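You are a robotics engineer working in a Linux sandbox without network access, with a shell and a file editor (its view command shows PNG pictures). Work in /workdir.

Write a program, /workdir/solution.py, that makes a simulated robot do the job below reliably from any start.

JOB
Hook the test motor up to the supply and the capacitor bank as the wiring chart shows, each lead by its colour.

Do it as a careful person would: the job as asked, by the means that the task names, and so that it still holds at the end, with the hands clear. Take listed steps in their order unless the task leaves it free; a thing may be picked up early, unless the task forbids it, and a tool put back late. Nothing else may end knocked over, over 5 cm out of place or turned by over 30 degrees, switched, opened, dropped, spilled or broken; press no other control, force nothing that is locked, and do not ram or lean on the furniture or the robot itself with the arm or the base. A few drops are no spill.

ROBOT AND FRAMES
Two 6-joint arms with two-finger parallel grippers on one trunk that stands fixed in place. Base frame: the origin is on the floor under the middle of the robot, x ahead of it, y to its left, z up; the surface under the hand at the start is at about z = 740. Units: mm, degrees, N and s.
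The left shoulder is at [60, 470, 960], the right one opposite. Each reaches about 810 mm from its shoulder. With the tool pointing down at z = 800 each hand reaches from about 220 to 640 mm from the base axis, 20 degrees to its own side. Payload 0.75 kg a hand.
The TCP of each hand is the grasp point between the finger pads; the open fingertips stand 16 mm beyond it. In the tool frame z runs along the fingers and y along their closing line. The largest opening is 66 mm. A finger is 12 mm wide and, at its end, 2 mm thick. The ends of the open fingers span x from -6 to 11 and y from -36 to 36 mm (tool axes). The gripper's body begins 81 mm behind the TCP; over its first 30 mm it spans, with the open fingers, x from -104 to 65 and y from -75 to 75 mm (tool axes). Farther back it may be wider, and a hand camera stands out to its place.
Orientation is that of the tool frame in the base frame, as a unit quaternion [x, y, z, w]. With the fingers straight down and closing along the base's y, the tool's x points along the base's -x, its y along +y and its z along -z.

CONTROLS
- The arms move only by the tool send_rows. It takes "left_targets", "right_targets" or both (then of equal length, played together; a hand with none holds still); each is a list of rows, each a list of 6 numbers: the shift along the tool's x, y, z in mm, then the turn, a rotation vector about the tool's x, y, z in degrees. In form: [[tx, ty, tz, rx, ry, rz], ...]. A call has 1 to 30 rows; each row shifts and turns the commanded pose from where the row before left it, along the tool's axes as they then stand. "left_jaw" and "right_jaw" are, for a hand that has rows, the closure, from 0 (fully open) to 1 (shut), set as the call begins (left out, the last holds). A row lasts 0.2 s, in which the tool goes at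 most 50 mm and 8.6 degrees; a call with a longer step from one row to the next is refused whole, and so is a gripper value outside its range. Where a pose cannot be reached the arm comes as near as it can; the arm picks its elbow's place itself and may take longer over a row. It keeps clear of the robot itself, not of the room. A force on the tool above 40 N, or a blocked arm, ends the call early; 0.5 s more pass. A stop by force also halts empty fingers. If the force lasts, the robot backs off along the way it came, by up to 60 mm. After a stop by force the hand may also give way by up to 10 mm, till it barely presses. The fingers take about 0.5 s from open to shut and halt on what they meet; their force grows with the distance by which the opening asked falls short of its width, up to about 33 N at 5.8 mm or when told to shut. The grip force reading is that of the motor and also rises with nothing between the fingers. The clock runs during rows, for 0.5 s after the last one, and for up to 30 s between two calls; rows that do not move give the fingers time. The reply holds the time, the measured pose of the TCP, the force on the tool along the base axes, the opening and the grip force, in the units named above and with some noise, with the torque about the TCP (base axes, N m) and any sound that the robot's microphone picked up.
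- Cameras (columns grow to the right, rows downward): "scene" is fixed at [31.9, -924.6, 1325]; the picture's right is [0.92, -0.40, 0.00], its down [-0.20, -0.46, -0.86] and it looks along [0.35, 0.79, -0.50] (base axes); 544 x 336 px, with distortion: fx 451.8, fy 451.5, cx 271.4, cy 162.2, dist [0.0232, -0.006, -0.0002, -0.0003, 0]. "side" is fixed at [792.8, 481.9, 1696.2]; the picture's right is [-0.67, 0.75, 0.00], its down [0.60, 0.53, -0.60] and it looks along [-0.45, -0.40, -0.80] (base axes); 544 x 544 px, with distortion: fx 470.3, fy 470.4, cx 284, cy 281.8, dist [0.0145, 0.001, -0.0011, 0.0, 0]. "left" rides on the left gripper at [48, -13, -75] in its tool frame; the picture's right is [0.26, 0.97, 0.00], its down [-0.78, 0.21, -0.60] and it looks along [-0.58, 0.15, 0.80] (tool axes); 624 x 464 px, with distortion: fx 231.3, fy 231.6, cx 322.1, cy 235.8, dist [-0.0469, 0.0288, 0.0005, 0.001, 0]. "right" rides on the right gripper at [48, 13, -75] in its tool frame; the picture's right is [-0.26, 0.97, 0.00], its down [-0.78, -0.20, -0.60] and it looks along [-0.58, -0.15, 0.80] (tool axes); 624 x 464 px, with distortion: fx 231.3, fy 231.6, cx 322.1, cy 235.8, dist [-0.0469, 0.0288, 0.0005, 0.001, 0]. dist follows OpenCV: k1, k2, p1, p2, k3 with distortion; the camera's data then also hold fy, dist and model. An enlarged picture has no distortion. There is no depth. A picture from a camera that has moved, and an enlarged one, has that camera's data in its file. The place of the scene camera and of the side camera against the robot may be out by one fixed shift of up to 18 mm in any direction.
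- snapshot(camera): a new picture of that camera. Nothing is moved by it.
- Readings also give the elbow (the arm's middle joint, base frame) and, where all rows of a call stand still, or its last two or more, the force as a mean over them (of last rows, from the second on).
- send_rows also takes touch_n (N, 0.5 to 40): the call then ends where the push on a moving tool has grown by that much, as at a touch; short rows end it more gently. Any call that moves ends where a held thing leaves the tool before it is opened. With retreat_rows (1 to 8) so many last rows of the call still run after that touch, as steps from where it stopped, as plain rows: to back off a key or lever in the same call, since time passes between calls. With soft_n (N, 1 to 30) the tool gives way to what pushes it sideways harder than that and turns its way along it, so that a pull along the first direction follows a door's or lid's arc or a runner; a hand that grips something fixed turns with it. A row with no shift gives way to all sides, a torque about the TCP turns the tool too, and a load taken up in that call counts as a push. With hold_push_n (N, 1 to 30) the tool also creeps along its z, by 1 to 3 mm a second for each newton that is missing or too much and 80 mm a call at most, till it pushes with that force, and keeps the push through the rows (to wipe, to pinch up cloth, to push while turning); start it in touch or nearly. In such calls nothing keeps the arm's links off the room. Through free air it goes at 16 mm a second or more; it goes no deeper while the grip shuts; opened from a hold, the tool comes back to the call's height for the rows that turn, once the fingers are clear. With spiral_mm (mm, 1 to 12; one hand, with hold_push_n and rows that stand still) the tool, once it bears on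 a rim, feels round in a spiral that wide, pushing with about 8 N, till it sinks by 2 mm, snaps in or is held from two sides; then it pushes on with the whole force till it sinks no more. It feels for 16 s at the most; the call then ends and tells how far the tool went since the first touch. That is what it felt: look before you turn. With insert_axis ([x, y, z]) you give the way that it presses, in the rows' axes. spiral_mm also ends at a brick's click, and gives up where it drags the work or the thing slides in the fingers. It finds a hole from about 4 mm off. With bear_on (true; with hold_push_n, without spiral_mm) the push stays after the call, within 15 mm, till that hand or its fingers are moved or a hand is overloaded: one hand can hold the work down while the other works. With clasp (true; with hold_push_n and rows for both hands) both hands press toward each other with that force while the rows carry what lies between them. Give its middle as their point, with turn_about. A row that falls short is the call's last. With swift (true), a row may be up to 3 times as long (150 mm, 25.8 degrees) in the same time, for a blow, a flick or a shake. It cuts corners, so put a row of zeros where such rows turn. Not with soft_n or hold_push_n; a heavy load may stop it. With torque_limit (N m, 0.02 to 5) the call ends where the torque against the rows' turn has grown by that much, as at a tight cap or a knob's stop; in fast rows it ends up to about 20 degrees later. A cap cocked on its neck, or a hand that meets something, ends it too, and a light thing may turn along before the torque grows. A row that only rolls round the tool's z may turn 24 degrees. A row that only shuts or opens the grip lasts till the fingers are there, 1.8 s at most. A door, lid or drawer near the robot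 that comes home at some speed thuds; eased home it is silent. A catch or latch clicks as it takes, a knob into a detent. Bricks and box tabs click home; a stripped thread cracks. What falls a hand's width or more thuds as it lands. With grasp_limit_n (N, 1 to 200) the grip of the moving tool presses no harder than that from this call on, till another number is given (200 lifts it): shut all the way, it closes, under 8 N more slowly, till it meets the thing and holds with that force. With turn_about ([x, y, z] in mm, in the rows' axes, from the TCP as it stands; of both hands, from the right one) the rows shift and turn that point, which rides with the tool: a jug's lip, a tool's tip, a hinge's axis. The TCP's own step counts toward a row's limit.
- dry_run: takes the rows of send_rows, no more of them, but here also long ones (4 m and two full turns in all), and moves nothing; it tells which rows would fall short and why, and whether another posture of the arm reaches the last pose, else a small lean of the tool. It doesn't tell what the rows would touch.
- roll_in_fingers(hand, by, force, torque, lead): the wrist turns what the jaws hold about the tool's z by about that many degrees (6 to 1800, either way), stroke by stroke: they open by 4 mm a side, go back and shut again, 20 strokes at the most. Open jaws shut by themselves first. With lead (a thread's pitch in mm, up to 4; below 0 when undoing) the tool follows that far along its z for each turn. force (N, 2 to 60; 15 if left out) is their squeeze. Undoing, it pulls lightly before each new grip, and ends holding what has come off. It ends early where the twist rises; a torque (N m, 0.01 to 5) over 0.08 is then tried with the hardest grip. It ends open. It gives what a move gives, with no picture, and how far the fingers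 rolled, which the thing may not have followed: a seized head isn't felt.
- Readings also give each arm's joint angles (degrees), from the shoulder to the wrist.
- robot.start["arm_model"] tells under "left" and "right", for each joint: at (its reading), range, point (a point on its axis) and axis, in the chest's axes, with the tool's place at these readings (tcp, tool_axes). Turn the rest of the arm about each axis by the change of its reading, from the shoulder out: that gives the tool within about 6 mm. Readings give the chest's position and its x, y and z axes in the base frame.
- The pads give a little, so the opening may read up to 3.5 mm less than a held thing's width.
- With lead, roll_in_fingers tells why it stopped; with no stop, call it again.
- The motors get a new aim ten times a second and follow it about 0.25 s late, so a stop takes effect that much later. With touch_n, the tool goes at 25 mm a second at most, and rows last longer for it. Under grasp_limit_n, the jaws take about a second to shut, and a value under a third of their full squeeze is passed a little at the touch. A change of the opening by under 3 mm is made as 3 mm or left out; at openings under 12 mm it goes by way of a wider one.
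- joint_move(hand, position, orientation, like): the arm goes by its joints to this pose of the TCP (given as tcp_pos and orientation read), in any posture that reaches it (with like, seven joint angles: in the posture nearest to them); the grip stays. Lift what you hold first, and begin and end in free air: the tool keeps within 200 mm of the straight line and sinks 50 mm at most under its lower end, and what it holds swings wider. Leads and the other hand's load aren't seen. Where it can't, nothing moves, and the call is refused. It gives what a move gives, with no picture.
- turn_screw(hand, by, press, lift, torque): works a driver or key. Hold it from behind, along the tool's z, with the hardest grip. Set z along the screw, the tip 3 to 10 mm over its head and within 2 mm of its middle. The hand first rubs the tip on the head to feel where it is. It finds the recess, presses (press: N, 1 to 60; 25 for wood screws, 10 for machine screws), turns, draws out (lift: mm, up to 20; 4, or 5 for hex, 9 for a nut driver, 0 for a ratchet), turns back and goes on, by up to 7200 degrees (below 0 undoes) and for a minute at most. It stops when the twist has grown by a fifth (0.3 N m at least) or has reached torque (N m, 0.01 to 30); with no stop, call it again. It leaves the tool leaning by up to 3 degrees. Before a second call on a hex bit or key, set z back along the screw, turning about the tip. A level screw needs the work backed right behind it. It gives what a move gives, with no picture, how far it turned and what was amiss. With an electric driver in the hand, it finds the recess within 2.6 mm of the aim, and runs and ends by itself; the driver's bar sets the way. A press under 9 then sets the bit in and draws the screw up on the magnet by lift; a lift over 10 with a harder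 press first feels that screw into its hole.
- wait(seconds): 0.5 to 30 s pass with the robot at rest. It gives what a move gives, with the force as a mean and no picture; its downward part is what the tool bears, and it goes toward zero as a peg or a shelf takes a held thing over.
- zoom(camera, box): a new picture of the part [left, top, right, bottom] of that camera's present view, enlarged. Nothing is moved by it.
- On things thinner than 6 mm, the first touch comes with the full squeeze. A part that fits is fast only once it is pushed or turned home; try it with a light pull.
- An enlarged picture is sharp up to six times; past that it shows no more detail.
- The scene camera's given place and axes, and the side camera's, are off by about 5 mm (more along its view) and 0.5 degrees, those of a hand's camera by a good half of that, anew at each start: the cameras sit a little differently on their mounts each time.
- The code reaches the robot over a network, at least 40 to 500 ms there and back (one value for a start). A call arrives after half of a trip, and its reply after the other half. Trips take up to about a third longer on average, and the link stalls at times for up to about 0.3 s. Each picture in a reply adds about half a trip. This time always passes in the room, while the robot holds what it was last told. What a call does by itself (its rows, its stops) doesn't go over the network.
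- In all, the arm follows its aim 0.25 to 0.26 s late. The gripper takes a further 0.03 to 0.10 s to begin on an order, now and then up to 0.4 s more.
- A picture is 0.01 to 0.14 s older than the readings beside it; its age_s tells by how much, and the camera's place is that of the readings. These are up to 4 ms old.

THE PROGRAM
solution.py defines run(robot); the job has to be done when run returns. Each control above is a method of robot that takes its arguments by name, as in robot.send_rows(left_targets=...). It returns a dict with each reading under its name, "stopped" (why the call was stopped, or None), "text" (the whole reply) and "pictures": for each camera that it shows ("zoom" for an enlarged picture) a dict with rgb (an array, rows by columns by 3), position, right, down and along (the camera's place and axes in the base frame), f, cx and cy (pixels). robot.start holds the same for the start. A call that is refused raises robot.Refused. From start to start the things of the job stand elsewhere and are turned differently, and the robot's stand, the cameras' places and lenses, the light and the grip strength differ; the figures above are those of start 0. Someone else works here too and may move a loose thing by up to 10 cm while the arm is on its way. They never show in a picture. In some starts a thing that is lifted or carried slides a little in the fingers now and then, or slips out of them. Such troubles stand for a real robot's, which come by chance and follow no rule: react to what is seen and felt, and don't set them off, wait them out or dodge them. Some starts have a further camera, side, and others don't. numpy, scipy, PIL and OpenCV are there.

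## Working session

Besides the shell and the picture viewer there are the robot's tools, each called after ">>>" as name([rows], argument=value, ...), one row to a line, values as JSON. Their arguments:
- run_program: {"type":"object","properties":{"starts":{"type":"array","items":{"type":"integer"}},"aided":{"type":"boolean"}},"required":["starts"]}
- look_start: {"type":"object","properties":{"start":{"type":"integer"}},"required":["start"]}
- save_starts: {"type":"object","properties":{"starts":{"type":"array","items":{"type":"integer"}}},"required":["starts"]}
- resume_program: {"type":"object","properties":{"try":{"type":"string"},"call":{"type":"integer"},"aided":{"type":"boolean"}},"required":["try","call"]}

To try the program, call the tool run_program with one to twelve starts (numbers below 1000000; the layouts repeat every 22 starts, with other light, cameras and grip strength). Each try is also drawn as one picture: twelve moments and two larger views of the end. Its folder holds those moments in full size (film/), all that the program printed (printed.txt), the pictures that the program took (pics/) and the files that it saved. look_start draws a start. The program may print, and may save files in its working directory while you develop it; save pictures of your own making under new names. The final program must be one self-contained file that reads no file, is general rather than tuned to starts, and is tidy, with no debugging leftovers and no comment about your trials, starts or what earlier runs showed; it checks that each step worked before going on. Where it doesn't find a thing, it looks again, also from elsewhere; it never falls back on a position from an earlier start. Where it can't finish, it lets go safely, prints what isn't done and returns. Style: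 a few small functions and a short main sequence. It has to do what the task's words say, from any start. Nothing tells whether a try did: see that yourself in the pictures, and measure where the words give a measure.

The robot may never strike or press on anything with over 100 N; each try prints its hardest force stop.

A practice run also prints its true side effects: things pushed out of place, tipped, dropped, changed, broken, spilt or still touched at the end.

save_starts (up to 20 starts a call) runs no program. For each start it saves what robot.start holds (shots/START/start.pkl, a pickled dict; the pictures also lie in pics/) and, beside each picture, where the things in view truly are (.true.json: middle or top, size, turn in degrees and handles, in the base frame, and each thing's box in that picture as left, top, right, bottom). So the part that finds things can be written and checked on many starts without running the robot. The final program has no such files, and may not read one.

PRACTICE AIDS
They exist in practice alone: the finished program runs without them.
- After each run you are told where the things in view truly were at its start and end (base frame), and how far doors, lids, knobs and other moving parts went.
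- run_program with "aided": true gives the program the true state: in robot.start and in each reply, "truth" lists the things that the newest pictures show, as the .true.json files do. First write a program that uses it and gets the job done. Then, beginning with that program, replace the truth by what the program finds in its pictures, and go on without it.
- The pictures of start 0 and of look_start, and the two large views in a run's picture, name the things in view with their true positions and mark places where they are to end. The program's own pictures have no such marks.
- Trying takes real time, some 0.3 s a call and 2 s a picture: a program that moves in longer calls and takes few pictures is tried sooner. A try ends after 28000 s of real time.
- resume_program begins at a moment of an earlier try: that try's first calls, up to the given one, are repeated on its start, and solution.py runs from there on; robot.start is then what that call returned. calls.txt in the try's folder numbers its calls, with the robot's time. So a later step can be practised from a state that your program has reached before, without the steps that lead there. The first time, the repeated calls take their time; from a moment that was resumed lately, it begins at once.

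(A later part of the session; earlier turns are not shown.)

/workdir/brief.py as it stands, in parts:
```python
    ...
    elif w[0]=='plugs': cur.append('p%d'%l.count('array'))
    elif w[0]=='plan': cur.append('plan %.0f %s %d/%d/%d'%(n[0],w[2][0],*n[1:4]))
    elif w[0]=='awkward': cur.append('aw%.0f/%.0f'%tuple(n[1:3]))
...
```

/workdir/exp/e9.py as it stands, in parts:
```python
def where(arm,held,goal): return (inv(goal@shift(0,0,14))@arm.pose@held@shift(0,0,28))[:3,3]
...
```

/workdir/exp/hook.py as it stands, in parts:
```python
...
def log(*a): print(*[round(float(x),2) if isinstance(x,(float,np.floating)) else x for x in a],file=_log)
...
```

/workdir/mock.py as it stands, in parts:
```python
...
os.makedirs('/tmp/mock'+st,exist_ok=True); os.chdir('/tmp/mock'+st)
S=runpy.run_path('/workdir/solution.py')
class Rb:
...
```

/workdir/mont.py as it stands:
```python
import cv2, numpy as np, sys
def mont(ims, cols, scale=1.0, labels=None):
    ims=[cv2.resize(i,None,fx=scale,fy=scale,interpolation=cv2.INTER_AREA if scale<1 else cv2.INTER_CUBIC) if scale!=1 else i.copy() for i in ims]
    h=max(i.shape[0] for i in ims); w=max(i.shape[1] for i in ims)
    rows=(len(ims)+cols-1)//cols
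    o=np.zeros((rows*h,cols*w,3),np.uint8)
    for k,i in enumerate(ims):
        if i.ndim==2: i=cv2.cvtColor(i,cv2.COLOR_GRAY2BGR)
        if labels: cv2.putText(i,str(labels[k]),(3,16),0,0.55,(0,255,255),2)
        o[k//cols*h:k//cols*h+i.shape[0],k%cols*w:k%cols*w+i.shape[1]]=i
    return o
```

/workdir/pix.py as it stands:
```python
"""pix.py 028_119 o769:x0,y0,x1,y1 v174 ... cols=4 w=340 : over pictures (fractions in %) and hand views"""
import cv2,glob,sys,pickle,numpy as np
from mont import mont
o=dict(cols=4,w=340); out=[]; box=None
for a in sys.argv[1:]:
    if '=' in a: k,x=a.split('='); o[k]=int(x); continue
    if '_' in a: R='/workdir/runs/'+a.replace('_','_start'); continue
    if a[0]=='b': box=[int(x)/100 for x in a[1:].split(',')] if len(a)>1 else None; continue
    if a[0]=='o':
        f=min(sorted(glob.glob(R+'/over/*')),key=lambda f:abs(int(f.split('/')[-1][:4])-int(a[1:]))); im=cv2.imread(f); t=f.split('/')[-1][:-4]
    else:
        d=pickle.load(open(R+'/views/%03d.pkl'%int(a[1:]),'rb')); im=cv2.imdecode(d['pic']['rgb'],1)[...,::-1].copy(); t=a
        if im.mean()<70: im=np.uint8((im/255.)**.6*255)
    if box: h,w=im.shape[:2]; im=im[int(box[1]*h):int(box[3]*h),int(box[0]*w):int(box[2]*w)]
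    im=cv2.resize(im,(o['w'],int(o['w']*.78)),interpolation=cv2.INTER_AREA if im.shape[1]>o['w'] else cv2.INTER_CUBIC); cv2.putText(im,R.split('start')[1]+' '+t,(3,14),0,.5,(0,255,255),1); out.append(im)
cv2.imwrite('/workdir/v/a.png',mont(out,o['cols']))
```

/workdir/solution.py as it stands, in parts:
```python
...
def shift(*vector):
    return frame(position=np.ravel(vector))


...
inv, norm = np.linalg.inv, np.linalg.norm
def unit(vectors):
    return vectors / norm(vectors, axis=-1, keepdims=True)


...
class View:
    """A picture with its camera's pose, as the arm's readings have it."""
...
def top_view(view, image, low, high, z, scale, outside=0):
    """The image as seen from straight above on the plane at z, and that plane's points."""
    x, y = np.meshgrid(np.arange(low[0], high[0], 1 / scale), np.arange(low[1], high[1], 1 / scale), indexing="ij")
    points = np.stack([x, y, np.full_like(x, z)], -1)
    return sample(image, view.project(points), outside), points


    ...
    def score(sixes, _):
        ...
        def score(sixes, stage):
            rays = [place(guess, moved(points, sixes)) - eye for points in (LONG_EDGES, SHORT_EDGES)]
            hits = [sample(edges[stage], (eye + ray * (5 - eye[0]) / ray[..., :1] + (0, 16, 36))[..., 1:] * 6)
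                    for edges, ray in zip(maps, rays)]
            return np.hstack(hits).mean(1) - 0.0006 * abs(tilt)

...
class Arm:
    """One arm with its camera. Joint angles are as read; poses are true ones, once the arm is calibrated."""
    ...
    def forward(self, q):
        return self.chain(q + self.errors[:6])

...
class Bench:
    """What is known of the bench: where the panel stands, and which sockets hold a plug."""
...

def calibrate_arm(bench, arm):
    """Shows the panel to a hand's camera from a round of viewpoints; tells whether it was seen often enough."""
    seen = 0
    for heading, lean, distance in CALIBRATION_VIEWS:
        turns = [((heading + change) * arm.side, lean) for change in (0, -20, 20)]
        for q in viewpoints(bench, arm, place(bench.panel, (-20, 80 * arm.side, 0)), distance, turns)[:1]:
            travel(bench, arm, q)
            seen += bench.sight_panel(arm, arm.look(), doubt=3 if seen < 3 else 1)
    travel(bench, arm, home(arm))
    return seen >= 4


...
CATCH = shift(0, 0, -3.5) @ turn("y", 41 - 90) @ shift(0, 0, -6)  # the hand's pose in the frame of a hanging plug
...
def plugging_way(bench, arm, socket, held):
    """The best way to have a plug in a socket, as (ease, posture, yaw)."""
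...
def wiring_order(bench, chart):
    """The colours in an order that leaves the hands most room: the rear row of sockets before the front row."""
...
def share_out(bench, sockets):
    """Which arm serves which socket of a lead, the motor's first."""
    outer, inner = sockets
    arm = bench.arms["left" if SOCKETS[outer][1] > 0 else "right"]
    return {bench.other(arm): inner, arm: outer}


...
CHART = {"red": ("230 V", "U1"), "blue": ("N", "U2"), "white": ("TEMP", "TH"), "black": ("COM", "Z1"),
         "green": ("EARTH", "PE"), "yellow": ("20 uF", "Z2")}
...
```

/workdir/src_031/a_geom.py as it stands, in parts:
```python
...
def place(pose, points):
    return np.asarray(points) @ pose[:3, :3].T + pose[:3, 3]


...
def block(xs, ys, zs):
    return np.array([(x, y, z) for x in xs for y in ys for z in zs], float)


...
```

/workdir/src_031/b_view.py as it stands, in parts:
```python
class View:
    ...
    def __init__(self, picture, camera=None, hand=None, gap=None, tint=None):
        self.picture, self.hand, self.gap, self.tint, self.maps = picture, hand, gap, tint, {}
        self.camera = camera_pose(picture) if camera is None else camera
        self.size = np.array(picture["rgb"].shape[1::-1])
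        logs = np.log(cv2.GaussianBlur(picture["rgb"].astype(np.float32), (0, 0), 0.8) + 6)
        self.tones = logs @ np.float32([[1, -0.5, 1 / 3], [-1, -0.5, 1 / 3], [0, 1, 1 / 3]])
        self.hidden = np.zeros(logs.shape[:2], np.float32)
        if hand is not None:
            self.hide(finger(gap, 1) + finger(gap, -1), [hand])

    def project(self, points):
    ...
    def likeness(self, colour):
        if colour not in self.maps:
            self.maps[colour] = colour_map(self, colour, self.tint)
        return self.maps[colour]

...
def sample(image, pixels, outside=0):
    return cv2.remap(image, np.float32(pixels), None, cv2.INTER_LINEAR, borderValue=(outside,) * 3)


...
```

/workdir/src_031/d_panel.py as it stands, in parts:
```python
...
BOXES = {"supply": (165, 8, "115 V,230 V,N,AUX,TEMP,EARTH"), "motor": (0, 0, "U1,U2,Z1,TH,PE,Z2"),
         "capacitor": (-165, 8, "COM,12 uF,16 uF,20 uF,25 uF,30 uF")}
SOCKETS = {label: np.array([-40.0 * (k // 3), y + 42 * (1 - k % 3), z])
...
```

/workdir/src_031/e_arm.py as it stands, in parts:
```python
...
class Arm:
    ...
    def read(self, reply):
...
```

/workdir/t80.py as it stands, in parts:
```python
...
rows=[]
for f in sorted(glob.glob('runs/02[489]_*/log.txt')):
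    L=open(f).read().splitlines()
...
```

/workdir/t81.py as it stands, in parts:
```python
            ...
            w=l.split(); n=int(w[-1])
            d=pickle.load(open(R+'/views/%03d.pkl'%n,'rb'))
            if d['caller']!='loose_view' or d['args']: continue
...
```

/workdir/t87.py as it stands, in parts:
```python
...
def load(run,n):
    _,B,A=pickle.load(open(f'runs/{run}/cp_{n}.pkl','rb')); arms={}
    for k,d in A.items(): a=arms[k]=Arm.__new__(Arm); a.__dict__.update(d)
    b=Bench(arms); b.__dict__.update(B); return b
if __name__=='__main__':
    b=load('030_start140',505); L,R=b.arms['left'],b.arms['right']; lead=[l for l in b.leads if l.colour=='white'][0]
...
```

View /workdir/v/a.png

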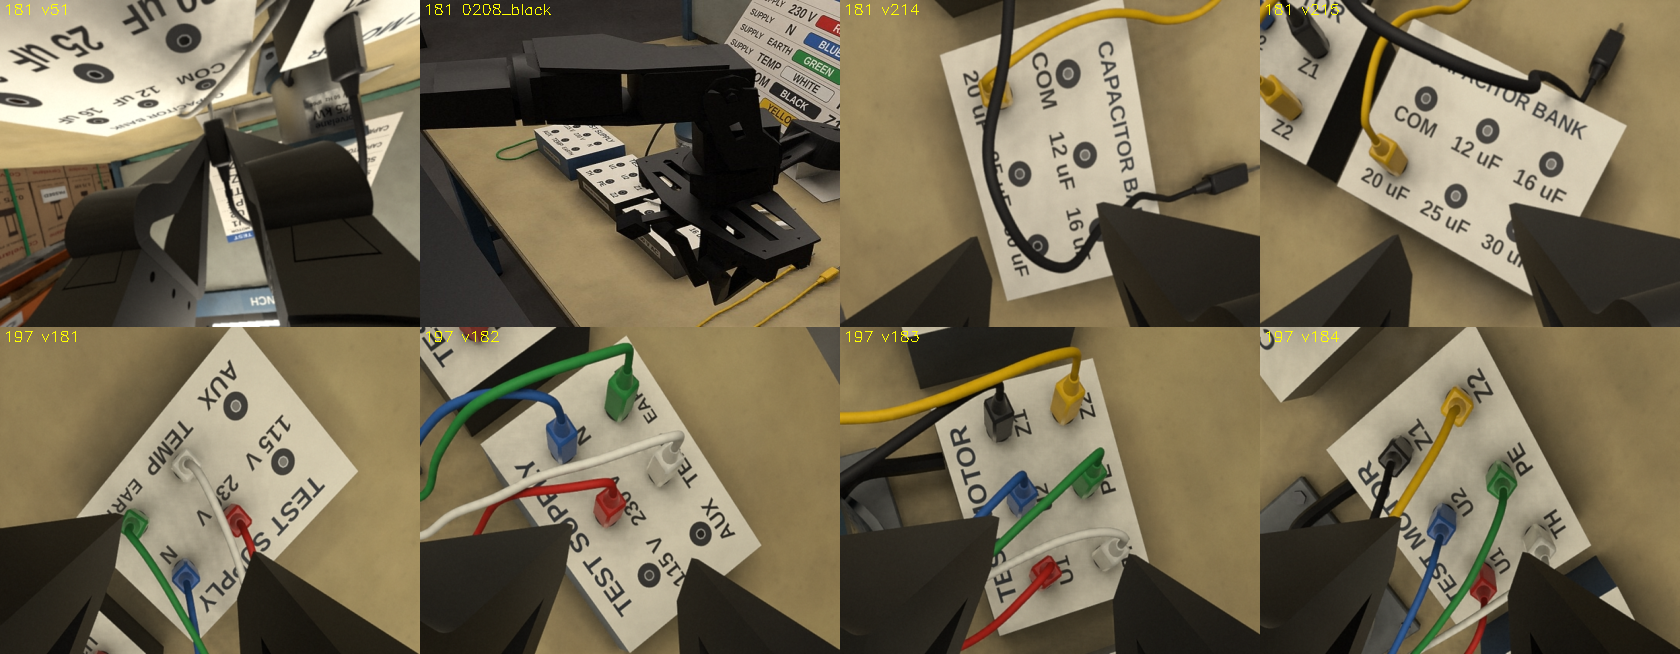

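```bash
cd /workdir && python3 - <<'EOF'
import pickle,glob
for f in sorted(glob.glob('runs/031_start181/cp_*.pkl'),key=lambda f:int(f.split('_')[-1][:-4]))[:30]:
    n,B,A=pickle.load(open(f,'rb')); print(n,[a['heard'].replace('heard:','') for a in A.values()],end=' | ')
EOF
echo; sed -n '/CHECKPOINT white call 646/,/CHECKPOINT white call 757/p' runs/031_start181/log.txt | grep "plugs\|runs\|plan\|hover\|down\|gap" | sed 's/  */ /g; s/array//g; s/np.float32//g' | cut -c1-130; python3 pix.py cols=4 w=420 031_181 v47 v49 o645 b20,20,90,90 o729 o731 o733 o753 o755
```

```text
39 ['', ''] | 66 ['', ''] | 95 ['', ''] | 120 [' snap', ''] | 209 [' snap', ' snap'] | 232 [' snap', ' snap'] | 266 [' snap', ' snap'] | 287 [' snap', ' snap'] | 314 [' snap', ' snap'] | 338 [' snap', ' snap'] | 374 [' snap', ' snap'] | 394 [' snap', ' snap'] | 424 [' snap', ' snap'] | 453 [' snap', ' snap'] | 488 [' snap', ' snap'] | 512 [' snap', ' snap'] | 542 [' snap', ' snap'] | 565 [' snap', ' snap'] | 596 [' snap', ' snap'] | 620 [' snap', ' snap'] | 646 [' snap', ' snap'] | 727 [' snap', ' snap'] | 757 [' snap', ' snap pop'] | 800 [' snap', ' snap pop'] | 826 [' snap', ' snap'] | 867 [' snap', ' snap'] | 880 [' snap', ' snap'] | 907 [' snap', ' snap'] | 925 [' snap pop', ' snap'] | 968 [' snap pop', ' snap'] | 
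 plugs []
 plugs []
 plugs []
 plugs []
 plugs []
 plugs []
 plugs []
 plugs [(([ 135., -211., -41.]), -28, -2, (0.0)), (([ 154., -171., -41.]), -26, -2, (0.0))]
 runs 184 [ 1 746]
 plan -30.94 right (15, 0, 12) [ 25.9 52.2 67.7 -5.8 43.1 -125.5]
 hover 185 [ 0.2 0.2 0.3 -0.1 -0.9 -2.4]
 hover 186 [-0. 0.1 0. 0.3 -1.5 -2.3]
 down [ 0. -1.5 -0.8 0.5 0. -0.2] 1.07 [-6. -3.1 2.4]
 gap 11.9
 gap 11.9
```

View /workdir/v/a.png

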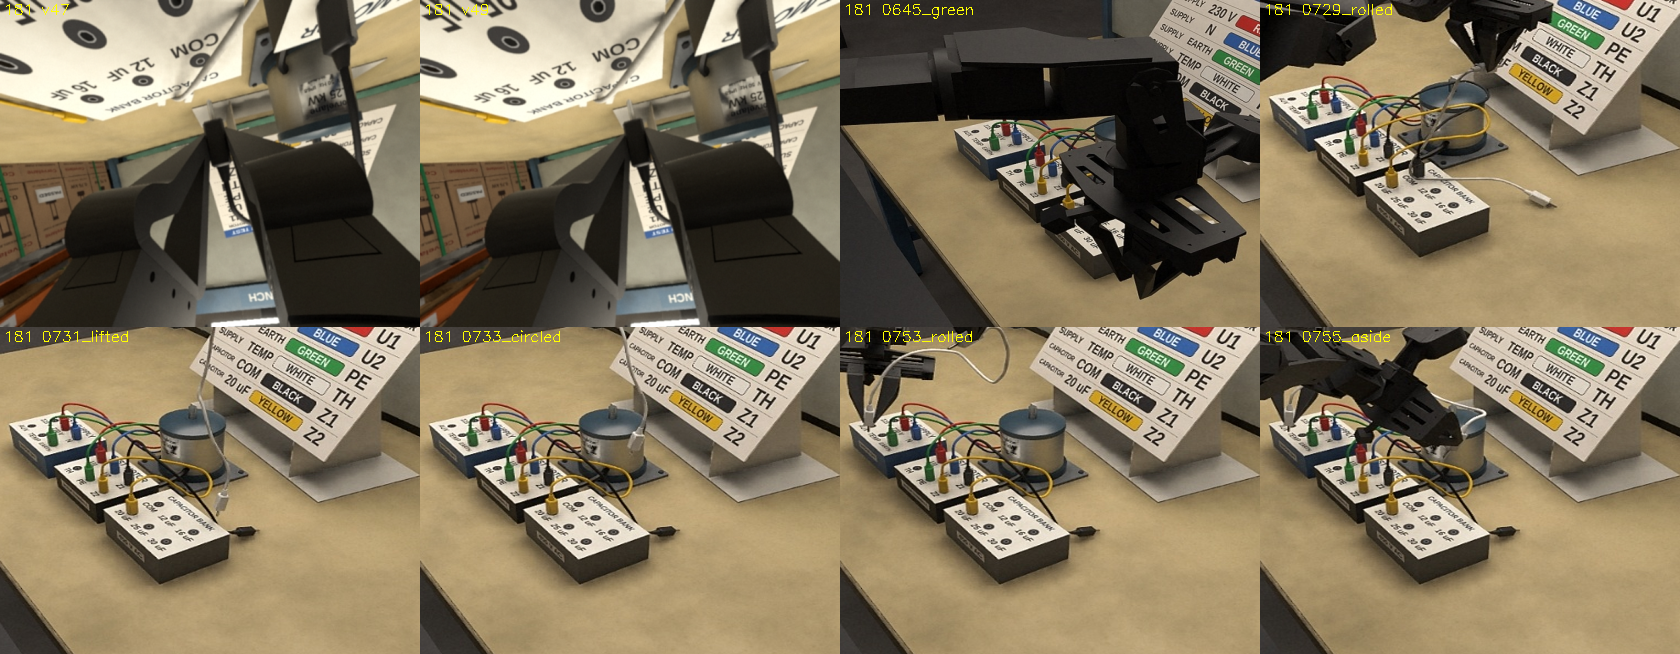

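```bash
cd /workdir && cat > t90.py <<'EOF'
import pickle,runpy,os,glob,numpy as np,cv2,sys
os.chdir('/tmp'); S=runpy.run_path('/workdir/solution.py'); os.chdir('/workdir'); globals().update({k:v for k,v in S.items() if not k.startswith('__')})
from mont import mont
def getview(f):
    d=pickle.load(open(f,'rb')); p=dict(d['pic']); p['rgb']=cv2.imdecode(p['rgb'],1); return View(p,d['camera'],d['hand'],d['gap'],d['tint']),d
runs={}
for r in sorted(glob.glob('runs/02[489]_*')+glob.glob('runs/03[01]_*')):
    if os.path.exists(r+'/views/017.pkl'): runs[int(r.split('start')[1])%22]=r
if __name__=='__main__':
  out=[]
  for k in sorted(runs):
    r=runs[k]; cp=min(glob.glob(r+'/cp_*'),key=lambda f:int(f.split('_')[-1][:-4])); n,B,A=pickle.load(open(cp,'rb')); P=B['panel']
    best=np.zeros((260,620,3),np.uint8); score=np.full((260,620),-9.)
    for i in range(2,17):
        v,d=getview(r+'/views/%03d.pkl'%i)
        if d['caller']!='calibrate_arm': continue
        a=Arm.__new__(Arm); a.__dict__.update(A[d['arm']]); v.camera=a.forward(d['q'])@a.mount
        lo=P[:2,3]+(-90,-310); im,pts=top_view(v,v.picture['rgb'],lo,lo+(259.5,619.5),P[2,3]+8,1); hid,_=top_view(v,v.hidden,lo,lo+(259.5,619.5),P[2,3]+8,1,1)
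        ray=v.camera[:3,3]-pts; s=(unit(ray)[...,2]-norm(ray,axis=2)/900).mean()-9*(hid>0.01)+0*hid; s=s+(unit(ray)[...,2]-norm(ray,axis=2)/900)
        m=s>score; best[m]=im[m]; score[m]=s[m]
    im=best[::-1,::-1,::-1].copy(); im=np.uint8((im/255.)**.8*255); cv2.putText(im,str(k),(3,20),0,.8,(0,255,255),2); out.append(cv2.resize(im,(434,182),interpolation=cv2.INTER_AREA))
  cv2.imwrite('v/a.png',mont(out,4)); print(sorted(runs))
EOF
python3 t90.py
cat > t91.py <<'EOF'
from t90 import *
U2=pickle.load(open('U2.pkl','rb'))
class R: start=pickle.load(open('/workdir/shots/0/start.pkl','rb'))
arms={n:Arm.__new__(Arm) for n in('left','right')}; [S['_ainit'](a,R,n) for n,a in arms.items()]
b=Bench(arms); seen=set()
for k in range(22):
    key=tuple(np.round(np.array(U2[k][:2])/50))
    if key in seen and k!=5: continue
    seen.add(key); b.panel=shift(*U2[k][:2],788); o=wiring_order(b,CHART); print(k,key,end=' ')
    for order in (o,'red white black blue yellow green'.split(),'red blue white black green yellow'.split(),'blue red white black green yellow'.split(),'red white blue black green yellow'.split()):
        b.filled={}; sc=[]
        for c in order:
            for a,s in share_out(b,CHART[c]).items(): sc.append(plugging_way(b,a,s,inv(CATCH))[0]); b.filled[s]=0
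        print(''.join(c[0] if c!='black' else 'k' for c in order),'%.0f/%.0f'%(min(sc),np.sqrt(np.sum(np.square(sc)))),end=' | ')
    b.filled={}; print()
EOF
python3 t91.py
```

```text
[0, 1, 2, 3, 4, 5, 6, 7, 8, 9, 10, 11, 12, 13, 14, 15, 16, 17, 18, 19, 20, 21]
0 (np.float64(7.0), np.float64(-1.0)) kbrwyg -12/16 | rwkbyg -12/19 | rbwkgy -14/19 | brwkgy -14/19 | rwbkgy -14/19 | 
1 (np.float64(8.0), np.float64(-1.0)) kbrygw -2/4 | rwkbyg -8/11 | rbwkgy -12/16 | brwkgy -12/16 | rwbkgy -12/16 | 
2 (np.float64(8.0), np.float64(1.0)) rbkwgy -2/4 | rwkbyg -10/13 | rbwkgy -2/4 | brwkgy -12/13 | rwbkgy -3/6 | 
3 (np.float64(8.0), np.float64(-2.0)) kbrygw -5/7 | rwkbyg -10/16 | rbwkgy -inf/inf | brwkgy -inf/inf | rwbkgy -inf/inf | 
4 (np.float64(10.0), np.float64(-1.0)) rkbygw -11/13 | rwkbyg -inf/inf | rbwkgy -inf/inf | brwkgy -inf/inf | rwbkgy -inf/inf | 
5 (np.float64(9.0), np.float64(-1.0)) kbrygw -4/5 | rwkbyg -8/10 | rbwkgy -10/14 | brwkgy -10/14 | rwbkgy -10/14 | 
6 (np.float64(9.0), np.float64(2.0)) rbkwgy -11/13 | rwkbyg -18/26 | rbwkgy -11/13 | brwkgy -inf/inf | rwbkgy -11/13 | 
7 (np.float64(9.0), np.float64(-0.0)) rkbwyg -5/7 | rwkbyg -9/11 | rbwkgy -7/9 | brwkgy -7/11 | rwbkgy -7/10 | 
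9 (np.float64(7.0), np.float64(1.0)) rbkwgy -2/5 | rwkbyg -10/13 | rbwkgy -2/5 | brwkgy -11/12 | rwbkgy -3/6 | 
10 (np.float64(8.0), np.float64(0.0)) rbkwgy -4/5 | rwkbyg -9/11 | rbwkgy -4/5 | brwkgy -7/8 | rwbkgy -4/6 | 
12 (np.float64(9.0), np.float64(1.0)) rbkwgy -7/8 | rwkbyg -13/18 | rbwkgy -7/8 | brwkgy -inf/inf | rwbkgy -7/9 | 
13 (np.float64(10.0), np.float64(1.0)) rbkwgy -6/9 | rwkbyg -10/14 | rbwkgy -6/9 | brwkgy -19/21 | rwbkgy -6/10 | 
14 (np.float64(10.0), np.float64(-0.0)) rkbwyg -7/9 | rwkbyg -10/13 | rbwkgy -13/16 | brwkgy -13/20 | rwbkgy -13/16 | 
```

View /workdir/v/a.png

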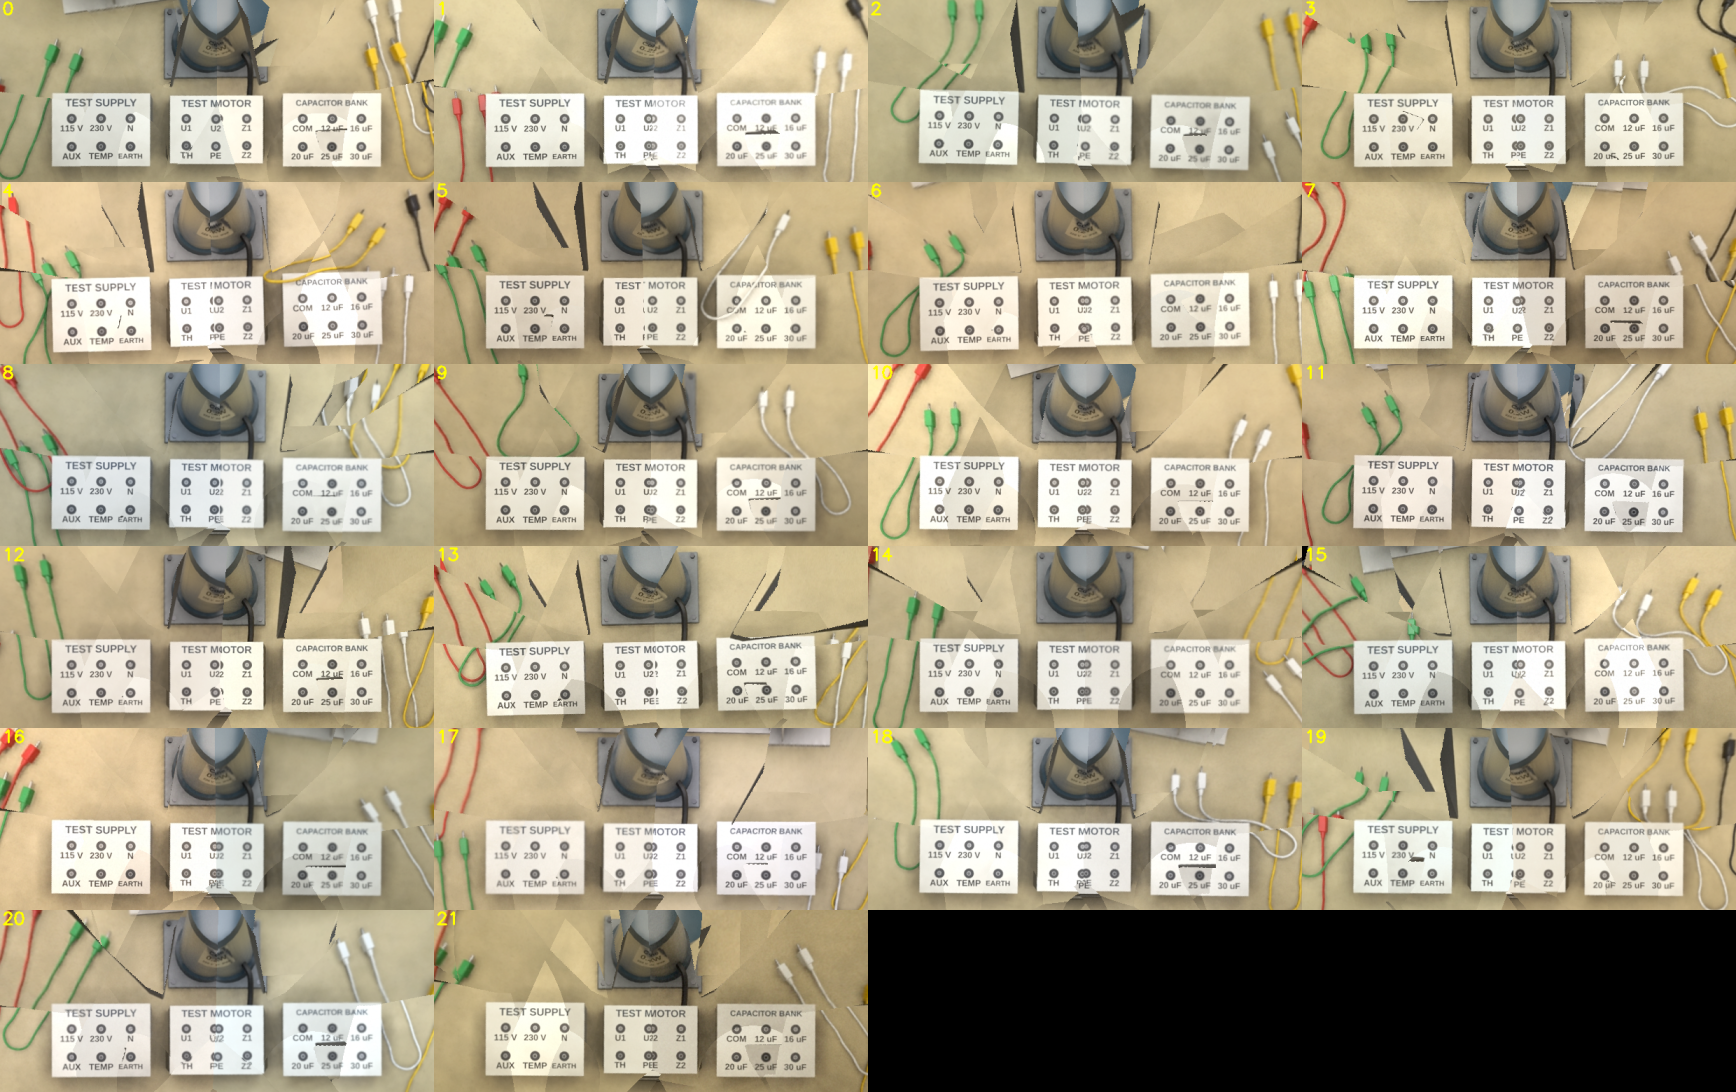

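```bash
cd /workdir && python3 - <<'EOF'
import glob,re,numpy as np
g=lambda s:[np.array(x.split(),float) for x in re.findall(r'\[([^\]]*)\]',s)]
for f in sorted(glob.glob('runs/031_*/log.txt')):
    L=open(f).read().splitlines(); seq=''
    for l in L:
        w=l.split()
        if not w: continue
        if w[0]=='carry': sock=l.split('[')[0][8:]
        if w[0]=='held': held=g(l)[0]
        if w[0]=='felt': seq='%s %s x%.0f z%.0f t%.0f felt %.1f'%(f[14:17],sock,held[0],held[2],held[4],g(l)[0][2])
        if w[0] in('press','unload'): seq+=' %s%.1f/%.0f%s'%('u' if w[0]=='unload' else '',g(l)[0][2],g(l)[1][2],'*'*('snap' in l))
        if w[0]=='afresh': seq+=' AFRESH'
        if w[0] in('seated','pull') and seq:
            if 'AFRESH' in seq: print(seq)
            seq=''
EOF
for s in 184 176; do grep "setback\|CHECKPOINT" runs/031_start$s/log.txt | awk '/CHECKPOINT/{c=$2" "$4" v"$8; next} {print c, $0}' | cut -c1-110 | sed 's/  */ /g'; done; for n in 185 300 400 500 570 650 700 750 800; do ls -l --time-style=+%H:%M runs/031_start197/views/$n.pkl | awk '{printf "%s %s; ", substr($7,25),$6}'; done; grep CHECKPOINT runs/031_start197/log.txt | awk 'NR%8==0{printf "%s/%d/v%s ", $4,$6,$8}'
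```

```text
176 Z1  x1 z1 t0 felt 6.9 7.1/8 8.4/19 9.3/24 10.2/29 u9.7/-0 AFRESH 16.6/8 18.5/18 18.8/26 18.9/28 19.0/33 18.9/33 19.1/32 18.4/1 19.1/36 u18.0/-0
176 Z1  x-1 z-8 t4 felt 8.0 8.4/10 9.5/18 10.7/24 10.8/29 u10.2/-4 AFRESH 9.1/13* 9.4/20* u8.8/-1*
176 COM  x-1 z2 t10 felt 9.0 9.1/17 9.2/17 9.2/17 9.2/17 u9.1/-0 AFRESH 8.5/6 9.7/18 13.9/17* u13.7/-0*
176 TH  x-3 z-0 t16 felt 6.8 6.8/1 6.8/1 6.8/-0 6.8/0 u6.8/0 AFRESH 10.9/12 11.5/16 15.6/13* u15.6/2*
176 EARTH  x3 z-2 t0 felt 9.3 9.3/7 9.4/14 9.4/14 9.5/13 u9.2/-2 AFRESH
177 COM  x1 z-1 t-0 felt 6.7 6.8/6 7.6/18 7.7/25 7.8/30 u7.5/-0 AFRESH 10.2/8 16.2/13* u16.1/1*
177 TEMP  x1 z0 t1 felt 5.2 5.7/3 8.1/18 9.0/24 9.5/27 u9.5/-2 AFRESH 10.7/16 14.7/12* u14.7/0*
180 Z2  x2 z-1 t-0 felt 7.2 7.3/9 8.5/19 9.4/24 9.8/27 u9.7/-0 AFRESH 10.5/14 14.5/16* u14.4/1*
181 COM  x-2 z-0 t2 felt 7.5 7.4/6 8.9/18 10.8/23 11.2/29 u11.1/0 AFRESH 8.8/14 9.6/20* u8.5/-1*
182 U1  x-6 z-1 t3 felt 8.6 8.6/6 8.9/20 9.3/25 9.8/29 u10.0/0 AFRESH 13.6/10 17.4/19* u17.6/-0*
182 N  x-1 z-1 t4 felt 7.7 7.8/7 8.1/22 8.2/24 8.3/28 u7.8/0 AFRESH 9.9/10 11.5/16 15.6/20* u15.1/-0*
182 TEMP  x-1 z2 t0 felt 13.5 13.6/7 13.8/19 13.9/23 14.0/30 u13.5/0 AFRESH 9.3/14 9.3/18 9.1/25 9.2/30 10.2/30 15.8/25 16.4/27 18.4/31 18.3/26 u17.7/3
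182 20 uF  x-2 z-1 t8 felt 8.0 7.9/7 7.9/22 7.9/25 8.4/29 u8.4/1 AFRESH 10.1/14 14.4/16* u14.4/0*
184 Z1  x1 z1 t-1 felt 6.8 6.9/7 7.9/20 8.4/23 9.6/27 u9.6/-0 AFRESH 15.6/11* 15.8/22* u15.6/-4*
184 TH  x1 z1 t-1 felt 9.5 9.5/8 9.6/23 9.7/24 10.2/29 u10.1/-0 AFRESH 6.9/14 11.3/18* u10.9/1*
185 COM  x-0 z1 t10 felt 7.1 7.1/6 7.6/19 9.0/25 9.2/27 u9.4/-1 AFRESH 10.0/14 14.3/15* u14.3/-0*
189 230 V  x2 z-0 t2 felt 8.7 8.9/8 10.4/18 11.0/23 13.4/27 u12.7/1 AFRESH 11.1/10* 11.6/20* u10.8/-5*
189 TEMP  x1 z1 t-2 felt 7.7 7.7/6 8.8/17 10.2/24 11.0/28 u10.5/-1 AFRESH 8.0/9 13.0/12* u12.8/4*
191 PE  x-1 z6 t-8 felt 7.6 7.6/7 8.8/21 9.1/23 10.1/28 u10.2/-1 AFRESH 10.0/16 13.8/15* u13.8/-2*
195 Z1  x3 z0 t2 felt 14.9 15.0/6 15.2/22 15.4/24 15.5/29 u15.1/-0 AFRESH 6.9/15 7.0/21 6.9/24 7.1/28 8.3/31 8.7/33 17.4/30 18.9/36 18.6/27 u18.5/0
195 COM  x-1 z-1 t2 felt 6.7 6.8/8 7.4/18 8.0/24 8.5/29 u8.0/-2 AFRESH 10.6/13 15.3/14* u15.0/0*
195 N  x2 z-2 t8 felt 14.5 14.6/5 14.8/20 15.0/27 15.1/29 u14.7/-2 AFRESH 6.1/17 6.1/20 6.6/27 6.4/29 7.7/31 15.2/28 15.5/27 18.4/31 18.8/33 u18.5/1
197 PE  x3 z-3 t-2 felt 6.0 6.0/7 7.5/19 7.7/23 8.3/30 u8.0/1 AFRESH 6.1/12 11.1/19* u10.8/-3*
197 TEMP  x2 z0 t3 felt 13.6 13.6/6 14.0/20 14.0/24 14.0/29 u14.0/1 AFRESH 8.8/16 8.8/20 8.8/26 9.1/28 9.1/32 14.6/25 15.0/25 17.5/28 17.8/31 u18.1/0
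white 482 v116 setback the plug does not show between the fingers
white 499 v120 setback stopped in row 2 (right hand): the force on the tool passed its limit at 40 N (the rea
yellow 782 v179 setback the fingers did not close on the hanging plug
yellow 811 v183 setback the fingers did not close on the hanging plug
yellow 832 v187 setback the fingers did not close on the hanging plug
yellow 855 v191 setback the fingers did not close on the hanging plug
white 496 v110 setback the plug is not where it was
white 549 v133 setback the hanging plug is not in sight
185.pkl 11:45; 300.pkl 11:57; 400.pkl 12:15; 500.pkl 12:40; 570.pkl 12:50; 650.pkl 13:10; 700.pkl 13:24; 750.pkl 13:47; 800.pkl 14:17; 237/455/v64 489/969/v117 710/1385/v167 912/1735/v219 1227/2253/v345 1511/2815/v419 1754/3309/v476 2110/3949/v589 2381/4511/v651 2752/5336/v741 3061/5970/v815 
```

```bash
cd /workdir && sed -n '/CHECKPOINT yellow call 782/,/CHECKPOINT yellow call 9/p' runs/031_start184/log.txt | grep "awkward\|catch\|gap\|hang \|setback\|hanging \[[0-9]*, [0-9]*\] " | sed 's/  */ /g' | cut -c1-140 | head -34; grep -B14 "does not show" runs/031_start184/log.txt | sed 's/  */ /g' | cut -c1-120 | grep -v "^ \.\."; grep -A6 "does not show" runs/031_start184/log.txt | sed 's/  */ /g' | cut -c1-120; echo; grep -A24 "carry EARTH" runs/031_start176/log.txt | tail -16 | sed 's/  */ /g' | cut -c1-120 | grep -v "^ \.\."; python3 pix.py cols=4 w=420 031_184 v182 v186 v190 v194 v116 v118 o499 o811
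```

```text
 hanging [179, 180] [341.9 -66.5 920.6] [-16.5 12.4 16. 2.4 4.1 69.3] quality 2.17
 awkward 0 3.17 3.01
 catch 0 [ -0.4 2. -23.3] [ 0.9 3.4 87. ] [ 0.8 -1. 1.4 -0.1 0.1 -0.2] [ 62.1 26.9 90.8 10.2 15.3 -12.3]
 gap 0.0
 setback the fingers did not close on the hanging plug
 hanging [183, 184] [367.3 -32. 945.6] [-12. 2.7 11. 0.7 1.4 -16.5] quality 2.14
 awkward 0 1.64 3.0
 catch 0 [ -0.2 2. -13.2] [-0.4 1.6 -3. ] [ 0.5 -0.4 0.8 0.3 0.3 0. ] [ 53.6 24.3 90. 37.7 26.9 -50.2]
 gap 0.0
 setback the fingers did not close on the hanging plug
 hanging [187, 188] [354.7 -90.7 916.5] [-10.7 10.2 15.1 -1.4 6.7 -19.7] quality 2.15
 awkward 0 3.82 3.01
 catch 0 [ -0.4 2. -23.8] [-1.8 3.4 -3. ] [ 1.7 -1.8 1.9 0.3 -0.1 0.2] [62.3 32.3 82.5 7.8 18. -9.7]
 gap 0.0
 setback the fingers did not close on the hanging plug
 hanging [191, 192] [381.1 -19.1 945.6] [-19.1 1.5 11. -0.2 3.3 -17.7] quality 2.18
 awkward 0 1.0 2.84
 catch 0 [ -0.3 2. -15.4] [-0.8 0.5 -3. ] [ 0.1 -0.2 0.3 -0.2 -0.1 0.1] [ 51.6 22.3 92.6 38.3 25.6 -50.9]
 gap 0.0
 setback the fingers did not close on the hanging plug
 gap 11.8
 over [ 2.4 -0.2 -2.7] 877.4
 !! stopped send_rows it sank and bears again, or is held from two sides; the com plug_in
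 felt [-2.1 -0.4 8.5] [-2. -2.9 6. ] 882.7 heard: snap
 press 14 [-2.3 -0.6 8.4] [ 1.2 -0.7 9.4] 
 press 20 [-1.7 -0.8 13.9] [ 1.1 5. 17.9] heard: snap
 unload [-1.5 -0.3 13.7] [ 0.9 1.8 -0. ] heard: snap
 seated TH True
CHECKPOINT white call 482 clock 905.9 view 116
 carry TEMP [ 24. 1.7 125.2 -52. 36.7 79.2] [ 47.2 20. 135.4 -112.7 34.7 152.4] 0 0.0
 held 116 [-5.1 -1.5 2.5 1.1 -2.1 -1.7] 0.51 11.8
 aim 117 [-0.6 0.1 0.5] [ 0.4 -0.1 0.2] 4 1.0
 held 118 [-5.3 -1.7 1.6 0.7 1.7 1.2] 0.52 11.8
 aim 119 [-0.6 0.1 0.5] [ 0.4 -0.1 0.2] 4 1.0
 setback the plug does not show between the fingers
 setback the plug does not show between the fingers
CHECKPOINT white call 499 clock 928.7 view 120
 aim 120 [ 0.1 0.5 -0.5] [-0. 0. 0.1] 5 0.0
 gap 11.8
 pull 6 [ 1. 0.5 14.6] [-3. -6.2 -5.7] 11.8 heard: snap
 pull 12 [ 0.6 0.6 14.2] [-3.1 -0.6 -6.7] 11.8 heard: snap
 pull 17 [ 0.1 1.1 13.7] [ 1.5 5.7 -15.7] 11.8 heard: snap

 upstream [ 0.1 1.4 -0. ]
 over [-0.2 1.2 -3.1] 1982.5
 !! stopped send_rows it sank and bears again, or is held from two sides; the com plug_in
 felt [0.5 0.8 9.3] [-0.8 1.3 8.2] 1997.1 heard: snap
 press 14 [0.6 0.7 9.3] [-0.1 -0. 6.6] 
 press 20 [0.6 0.8 9.4] [ 0.5 -3.7 13.7] 
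 press 25 [0.6 0.8 9.4] [ 0.6 -3.6 14.2] 
 press 29 [0.6 0.8 9.5] [ 0.9 -2.5 13.4] 
 unload [0.5 0.9 9.2] [-0.1 2.5 -1.5] 
 afresh 16.58
 gap 0.4
 seated EARTH True
 inspect 222 {'115 V': 1.0, '230 V': 0.42, 'N': 0.42, 'AUX': 1.0, 'TEMP': 0.28, 'EARTH': 0.4}
 inspect 224 {'U1': 0.47, 'U2': 0.4, 'Z1': 0.41, 'TH': 0.25, 'PE': 0.47, 'Z2': 0.42}
 inspect 226 {'COM': 0.51, '12 uF': 1.0, '16 uF': 0.89, '20 uF': 0.36, '25 uF': 1.0, '30 uF': 1.0}
```

View /workdir/v/a.png

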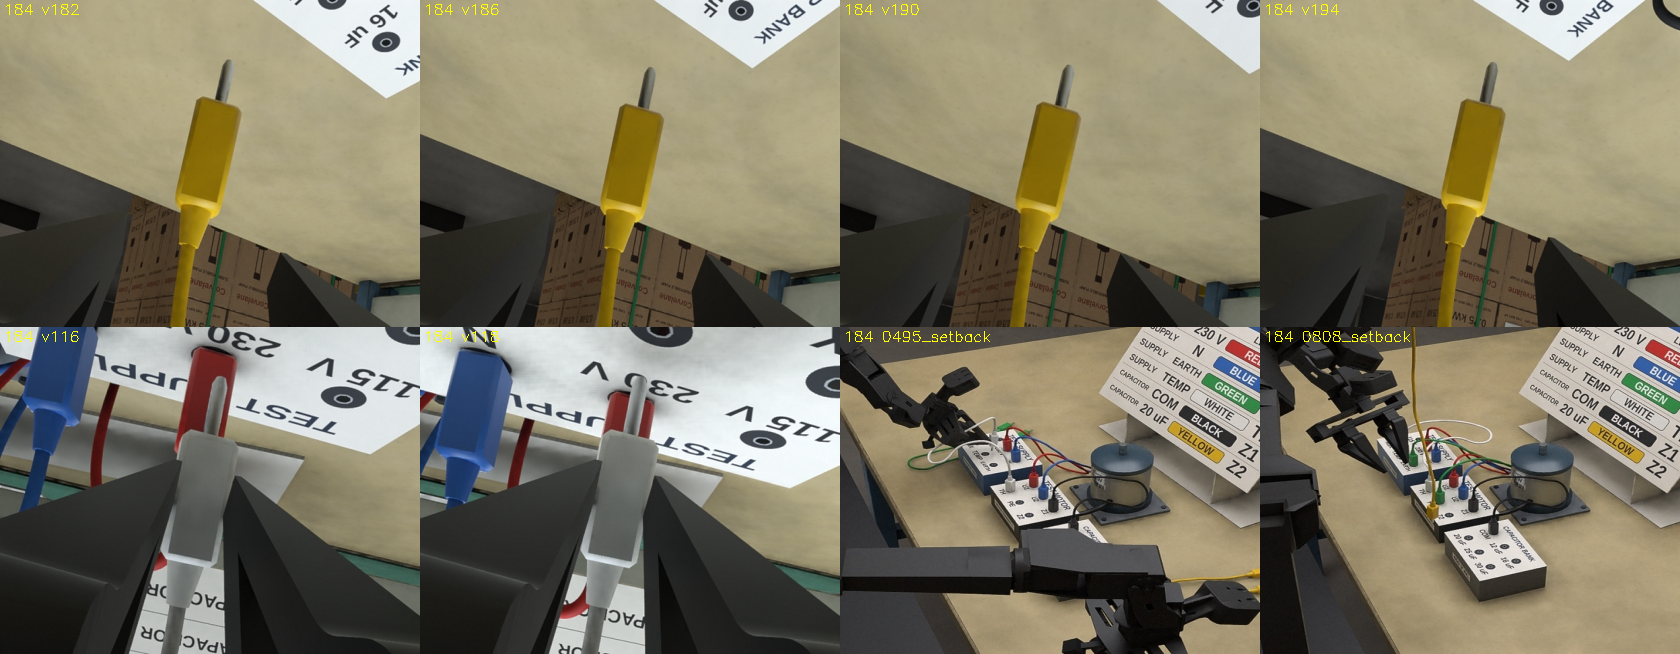

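```bash
cd /workdir && grep "carry \(EARTH\|TH\|COM\|Z1\)" runs/031_start176/log.txt | sed 's/  */ /g' | cut -c1-130; grep -A8 "carry EARTH" runs/031_start176/log.txt | grep held | head -2; cat > t92.py <<'EOF'
from t90 import *
def rim(y,z):
    a=block(range(-76,45,2),range(-78,79,2),(z+2,)); out=np.maximum(np.abs(a[:,0]+16)-51,np.abs(a[:,1])-69)
    return a[(out>3)&(out<10)]+(0,y,0)
res=[]
for r in sorted(glob.glob('runs/02[489]_*')+glob.glob('runs/03[01]_*'),key=lambda r:int(r.split('start')[1])%22):
    if not os.path.exists(r+'/views/017.pkl'): continue
    cp=min(glob.glob(r+'/cp_*'),key=lambda f:int(f.split('_')[-1][:-4])); n,B,A=pickle.load(open(cp,'rb')); P=B['panel']; V=[]
    for i in range(2,19):
        v,d=getview(r+'/views/%03d.pkl'%i)
        if d['caller']!='calibrate_arm': continue
        a=Arm.__new__(Arm); a.__dict__.update(A[d['arm']]); v.camera=a.forward(d['q'])@a.mount; v.tint=a.tint; v.side=a.side; V.append(v)
    out=[]
    for box,cols in (('capacitor',('white','green','yellow')),('supply',('yellow','green','white'))):
        y,z,_=BOXES[box]; pts=place(P,rim(y,z))[None]; W=[v for v in V if v.side*y>0]
        for c in cols:
            m=np.array([np.where(sample(v.hidden,v.project(pts),1)<0.1,sample(v.likeness(c),v.project(pts)),np.nan)[0] for v in W])
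            ok=np.isfinite(m).sum(0)>=3; out.append('%s %d/%d'%(c[0],((np.nanmedian(m[:,ok],0))>0.5).sum(),(np.nanpercentile(m[:,ok],25,axis=0)>0.4).sum()))
    print(int(r.split('start')[1])%22,r[5:8],' '.join(out).replace(' 0/0',''),end=' | ')
EOF
python3 t92.py
```

```text
 carry Z1 [ 62.7 19.2 103.6 64.2 20.8 -79.7] [ 75.9 55.1 62.7 -56.9 50.4 99.1] -10 -0.75
 carry COM [ 38.6 -1.8 132.3 -54.3 43.5 85.2] [ 73.2 31.1 128.7 -100.6 57.3 158.9] 0 -17.37
 carry TH [ 66.7 23.2 96. 45.2 25.3 -69.2] [ 73.4 34.8 116. -130.7 33.2 153.9] 40 -19.04
 carry EARTH [ 58.8 4.5 124. -50.1 45.2 87.4] [ 78.7 54.3 71.4 -50.1 90.5 135.2] 40 -22.26
  held 218 [ 2.8 -0.7 -2.  -0.1  1.   0.3] 0.8 11.8
  held 220 [ 2.8 -0.6 -2.1 -0.2  0.2 -0.3] 0.8 11.8
0 024 w g y 38/13 y g 3/2 w | 0 031 w g y 26/7 y g 1/0 w | 1 028 w g y y g w | 1 031 w g y y g w | 2 030 w 4/2 g y y g w | 3 024 w 10/0 g y y g w | 3 029 w 8/0 g y y g w | 4 024 w 3/0 g y 37/27 y g 9/2 w | 4 031 w g y 38/25 y g 1/0 w | 5 031 w 14/11 g y y g 2/0 w | 5 030 w 11/9 g y y g w | 6 031 w g y y g 3/0 w | 7 029 w 13/4 g y y g 15/0 w | 7 028 w 5/0 g y y g 10/0 w | 7 030 w 12/6 g y y g 10/0 w | 8 031 w g y 3/0 y g 13/1 w | 8 030 w g y 5/0 y g 13/0 w | 9 028 w g y y g w | 9 029 w g y y g w | 9 031 w g y y g 1/0 w | 10 028 w 20/4 g y y g 1/0 w | 11 031 w g y y g 5/0 w | 12 028 w 21/15 g y y g 4/0 w | 13 031 w g y y g 4/2 w | 13 030 w g y y g 5/1 w | 14 028 w g y y g 4/2 w | 15 024 w g y 2/0 y g 4/0 w | 15 031 w g y 1/0 y g 6/0 w | 16 029 w 25/9 g y y g w | 16 028 w 17/7 g y y g w | 17 028 w g y y g 6/0 w | 18 030 w g y 20/19 y g 2/0 w | 19 030 w 2/1 g y y g w | 19 031 w 4/1 g y y g w | 20 030 w g y y g w | 21 031 w g y y g w | 
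```

```bash
cd /workdir && python3 - <<'EOF'
s=open('t92.py').read()
s=s.replace("""    a=block(range(-76,45,2),range(-78,79,2),(z+2,)); out=np.maximum(np.abs(a[:,0]+16)-51,np.abs(a[:,1])-69)
    return a[(out>3)&(out<10)]+(0,y,0)""","""    return block(range(-66,21,2),np.sign(y)*np.arange(78,93,2),(z+2,))""")
open('t92.py','w').write(s)
EOF
python3 t92.py; ls -d runs/*start27 runs/*start5
```

```text
0 024 w g y y g w | 0 031 w g y y g w | 1 028 w g y y g w | 1 031 w g y y g w | 2 030 w g y y g w | 3 024 w g y y g w | 3 029 w g y y g w | 4 024 w g y y g w | 4 031 w g y y g w | 5 031 w 11/7 g y y g w | 5 030 w 10/5 g y y g w | 6 031 w g y y g w | 7 029 w g y y g w | 7 028 w g y y g w | 7 030 w g y y g w | 8 031 w g y y g w | 8 030 w g y y g w | 9 028 w g y y g w | 9 029 w g y y g w | 9 031 w g y y g w | 10 028 w g y y g w | 11 031 w g y y g w | 12 028 w g y y g w | 13 031 w g y y g w | 13 030 w g y y g w | 14 028 w g y y g w | 15 024 w g y y g w | 15 031 w g y y g w | 16 029 w g y y g w | 16 028 w g y y g w | 17 028 w g y y g w | 18 030 w g y y g w | 19 030 w g y y g w | 19 031 w g y y g w | 20 030 w g y y g w | 21 031 w g y y g w | runs/005_start5
runs/012_start5
runs/013_start5
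runs/014_start5
runs/015_start5
runs/016_start27
```

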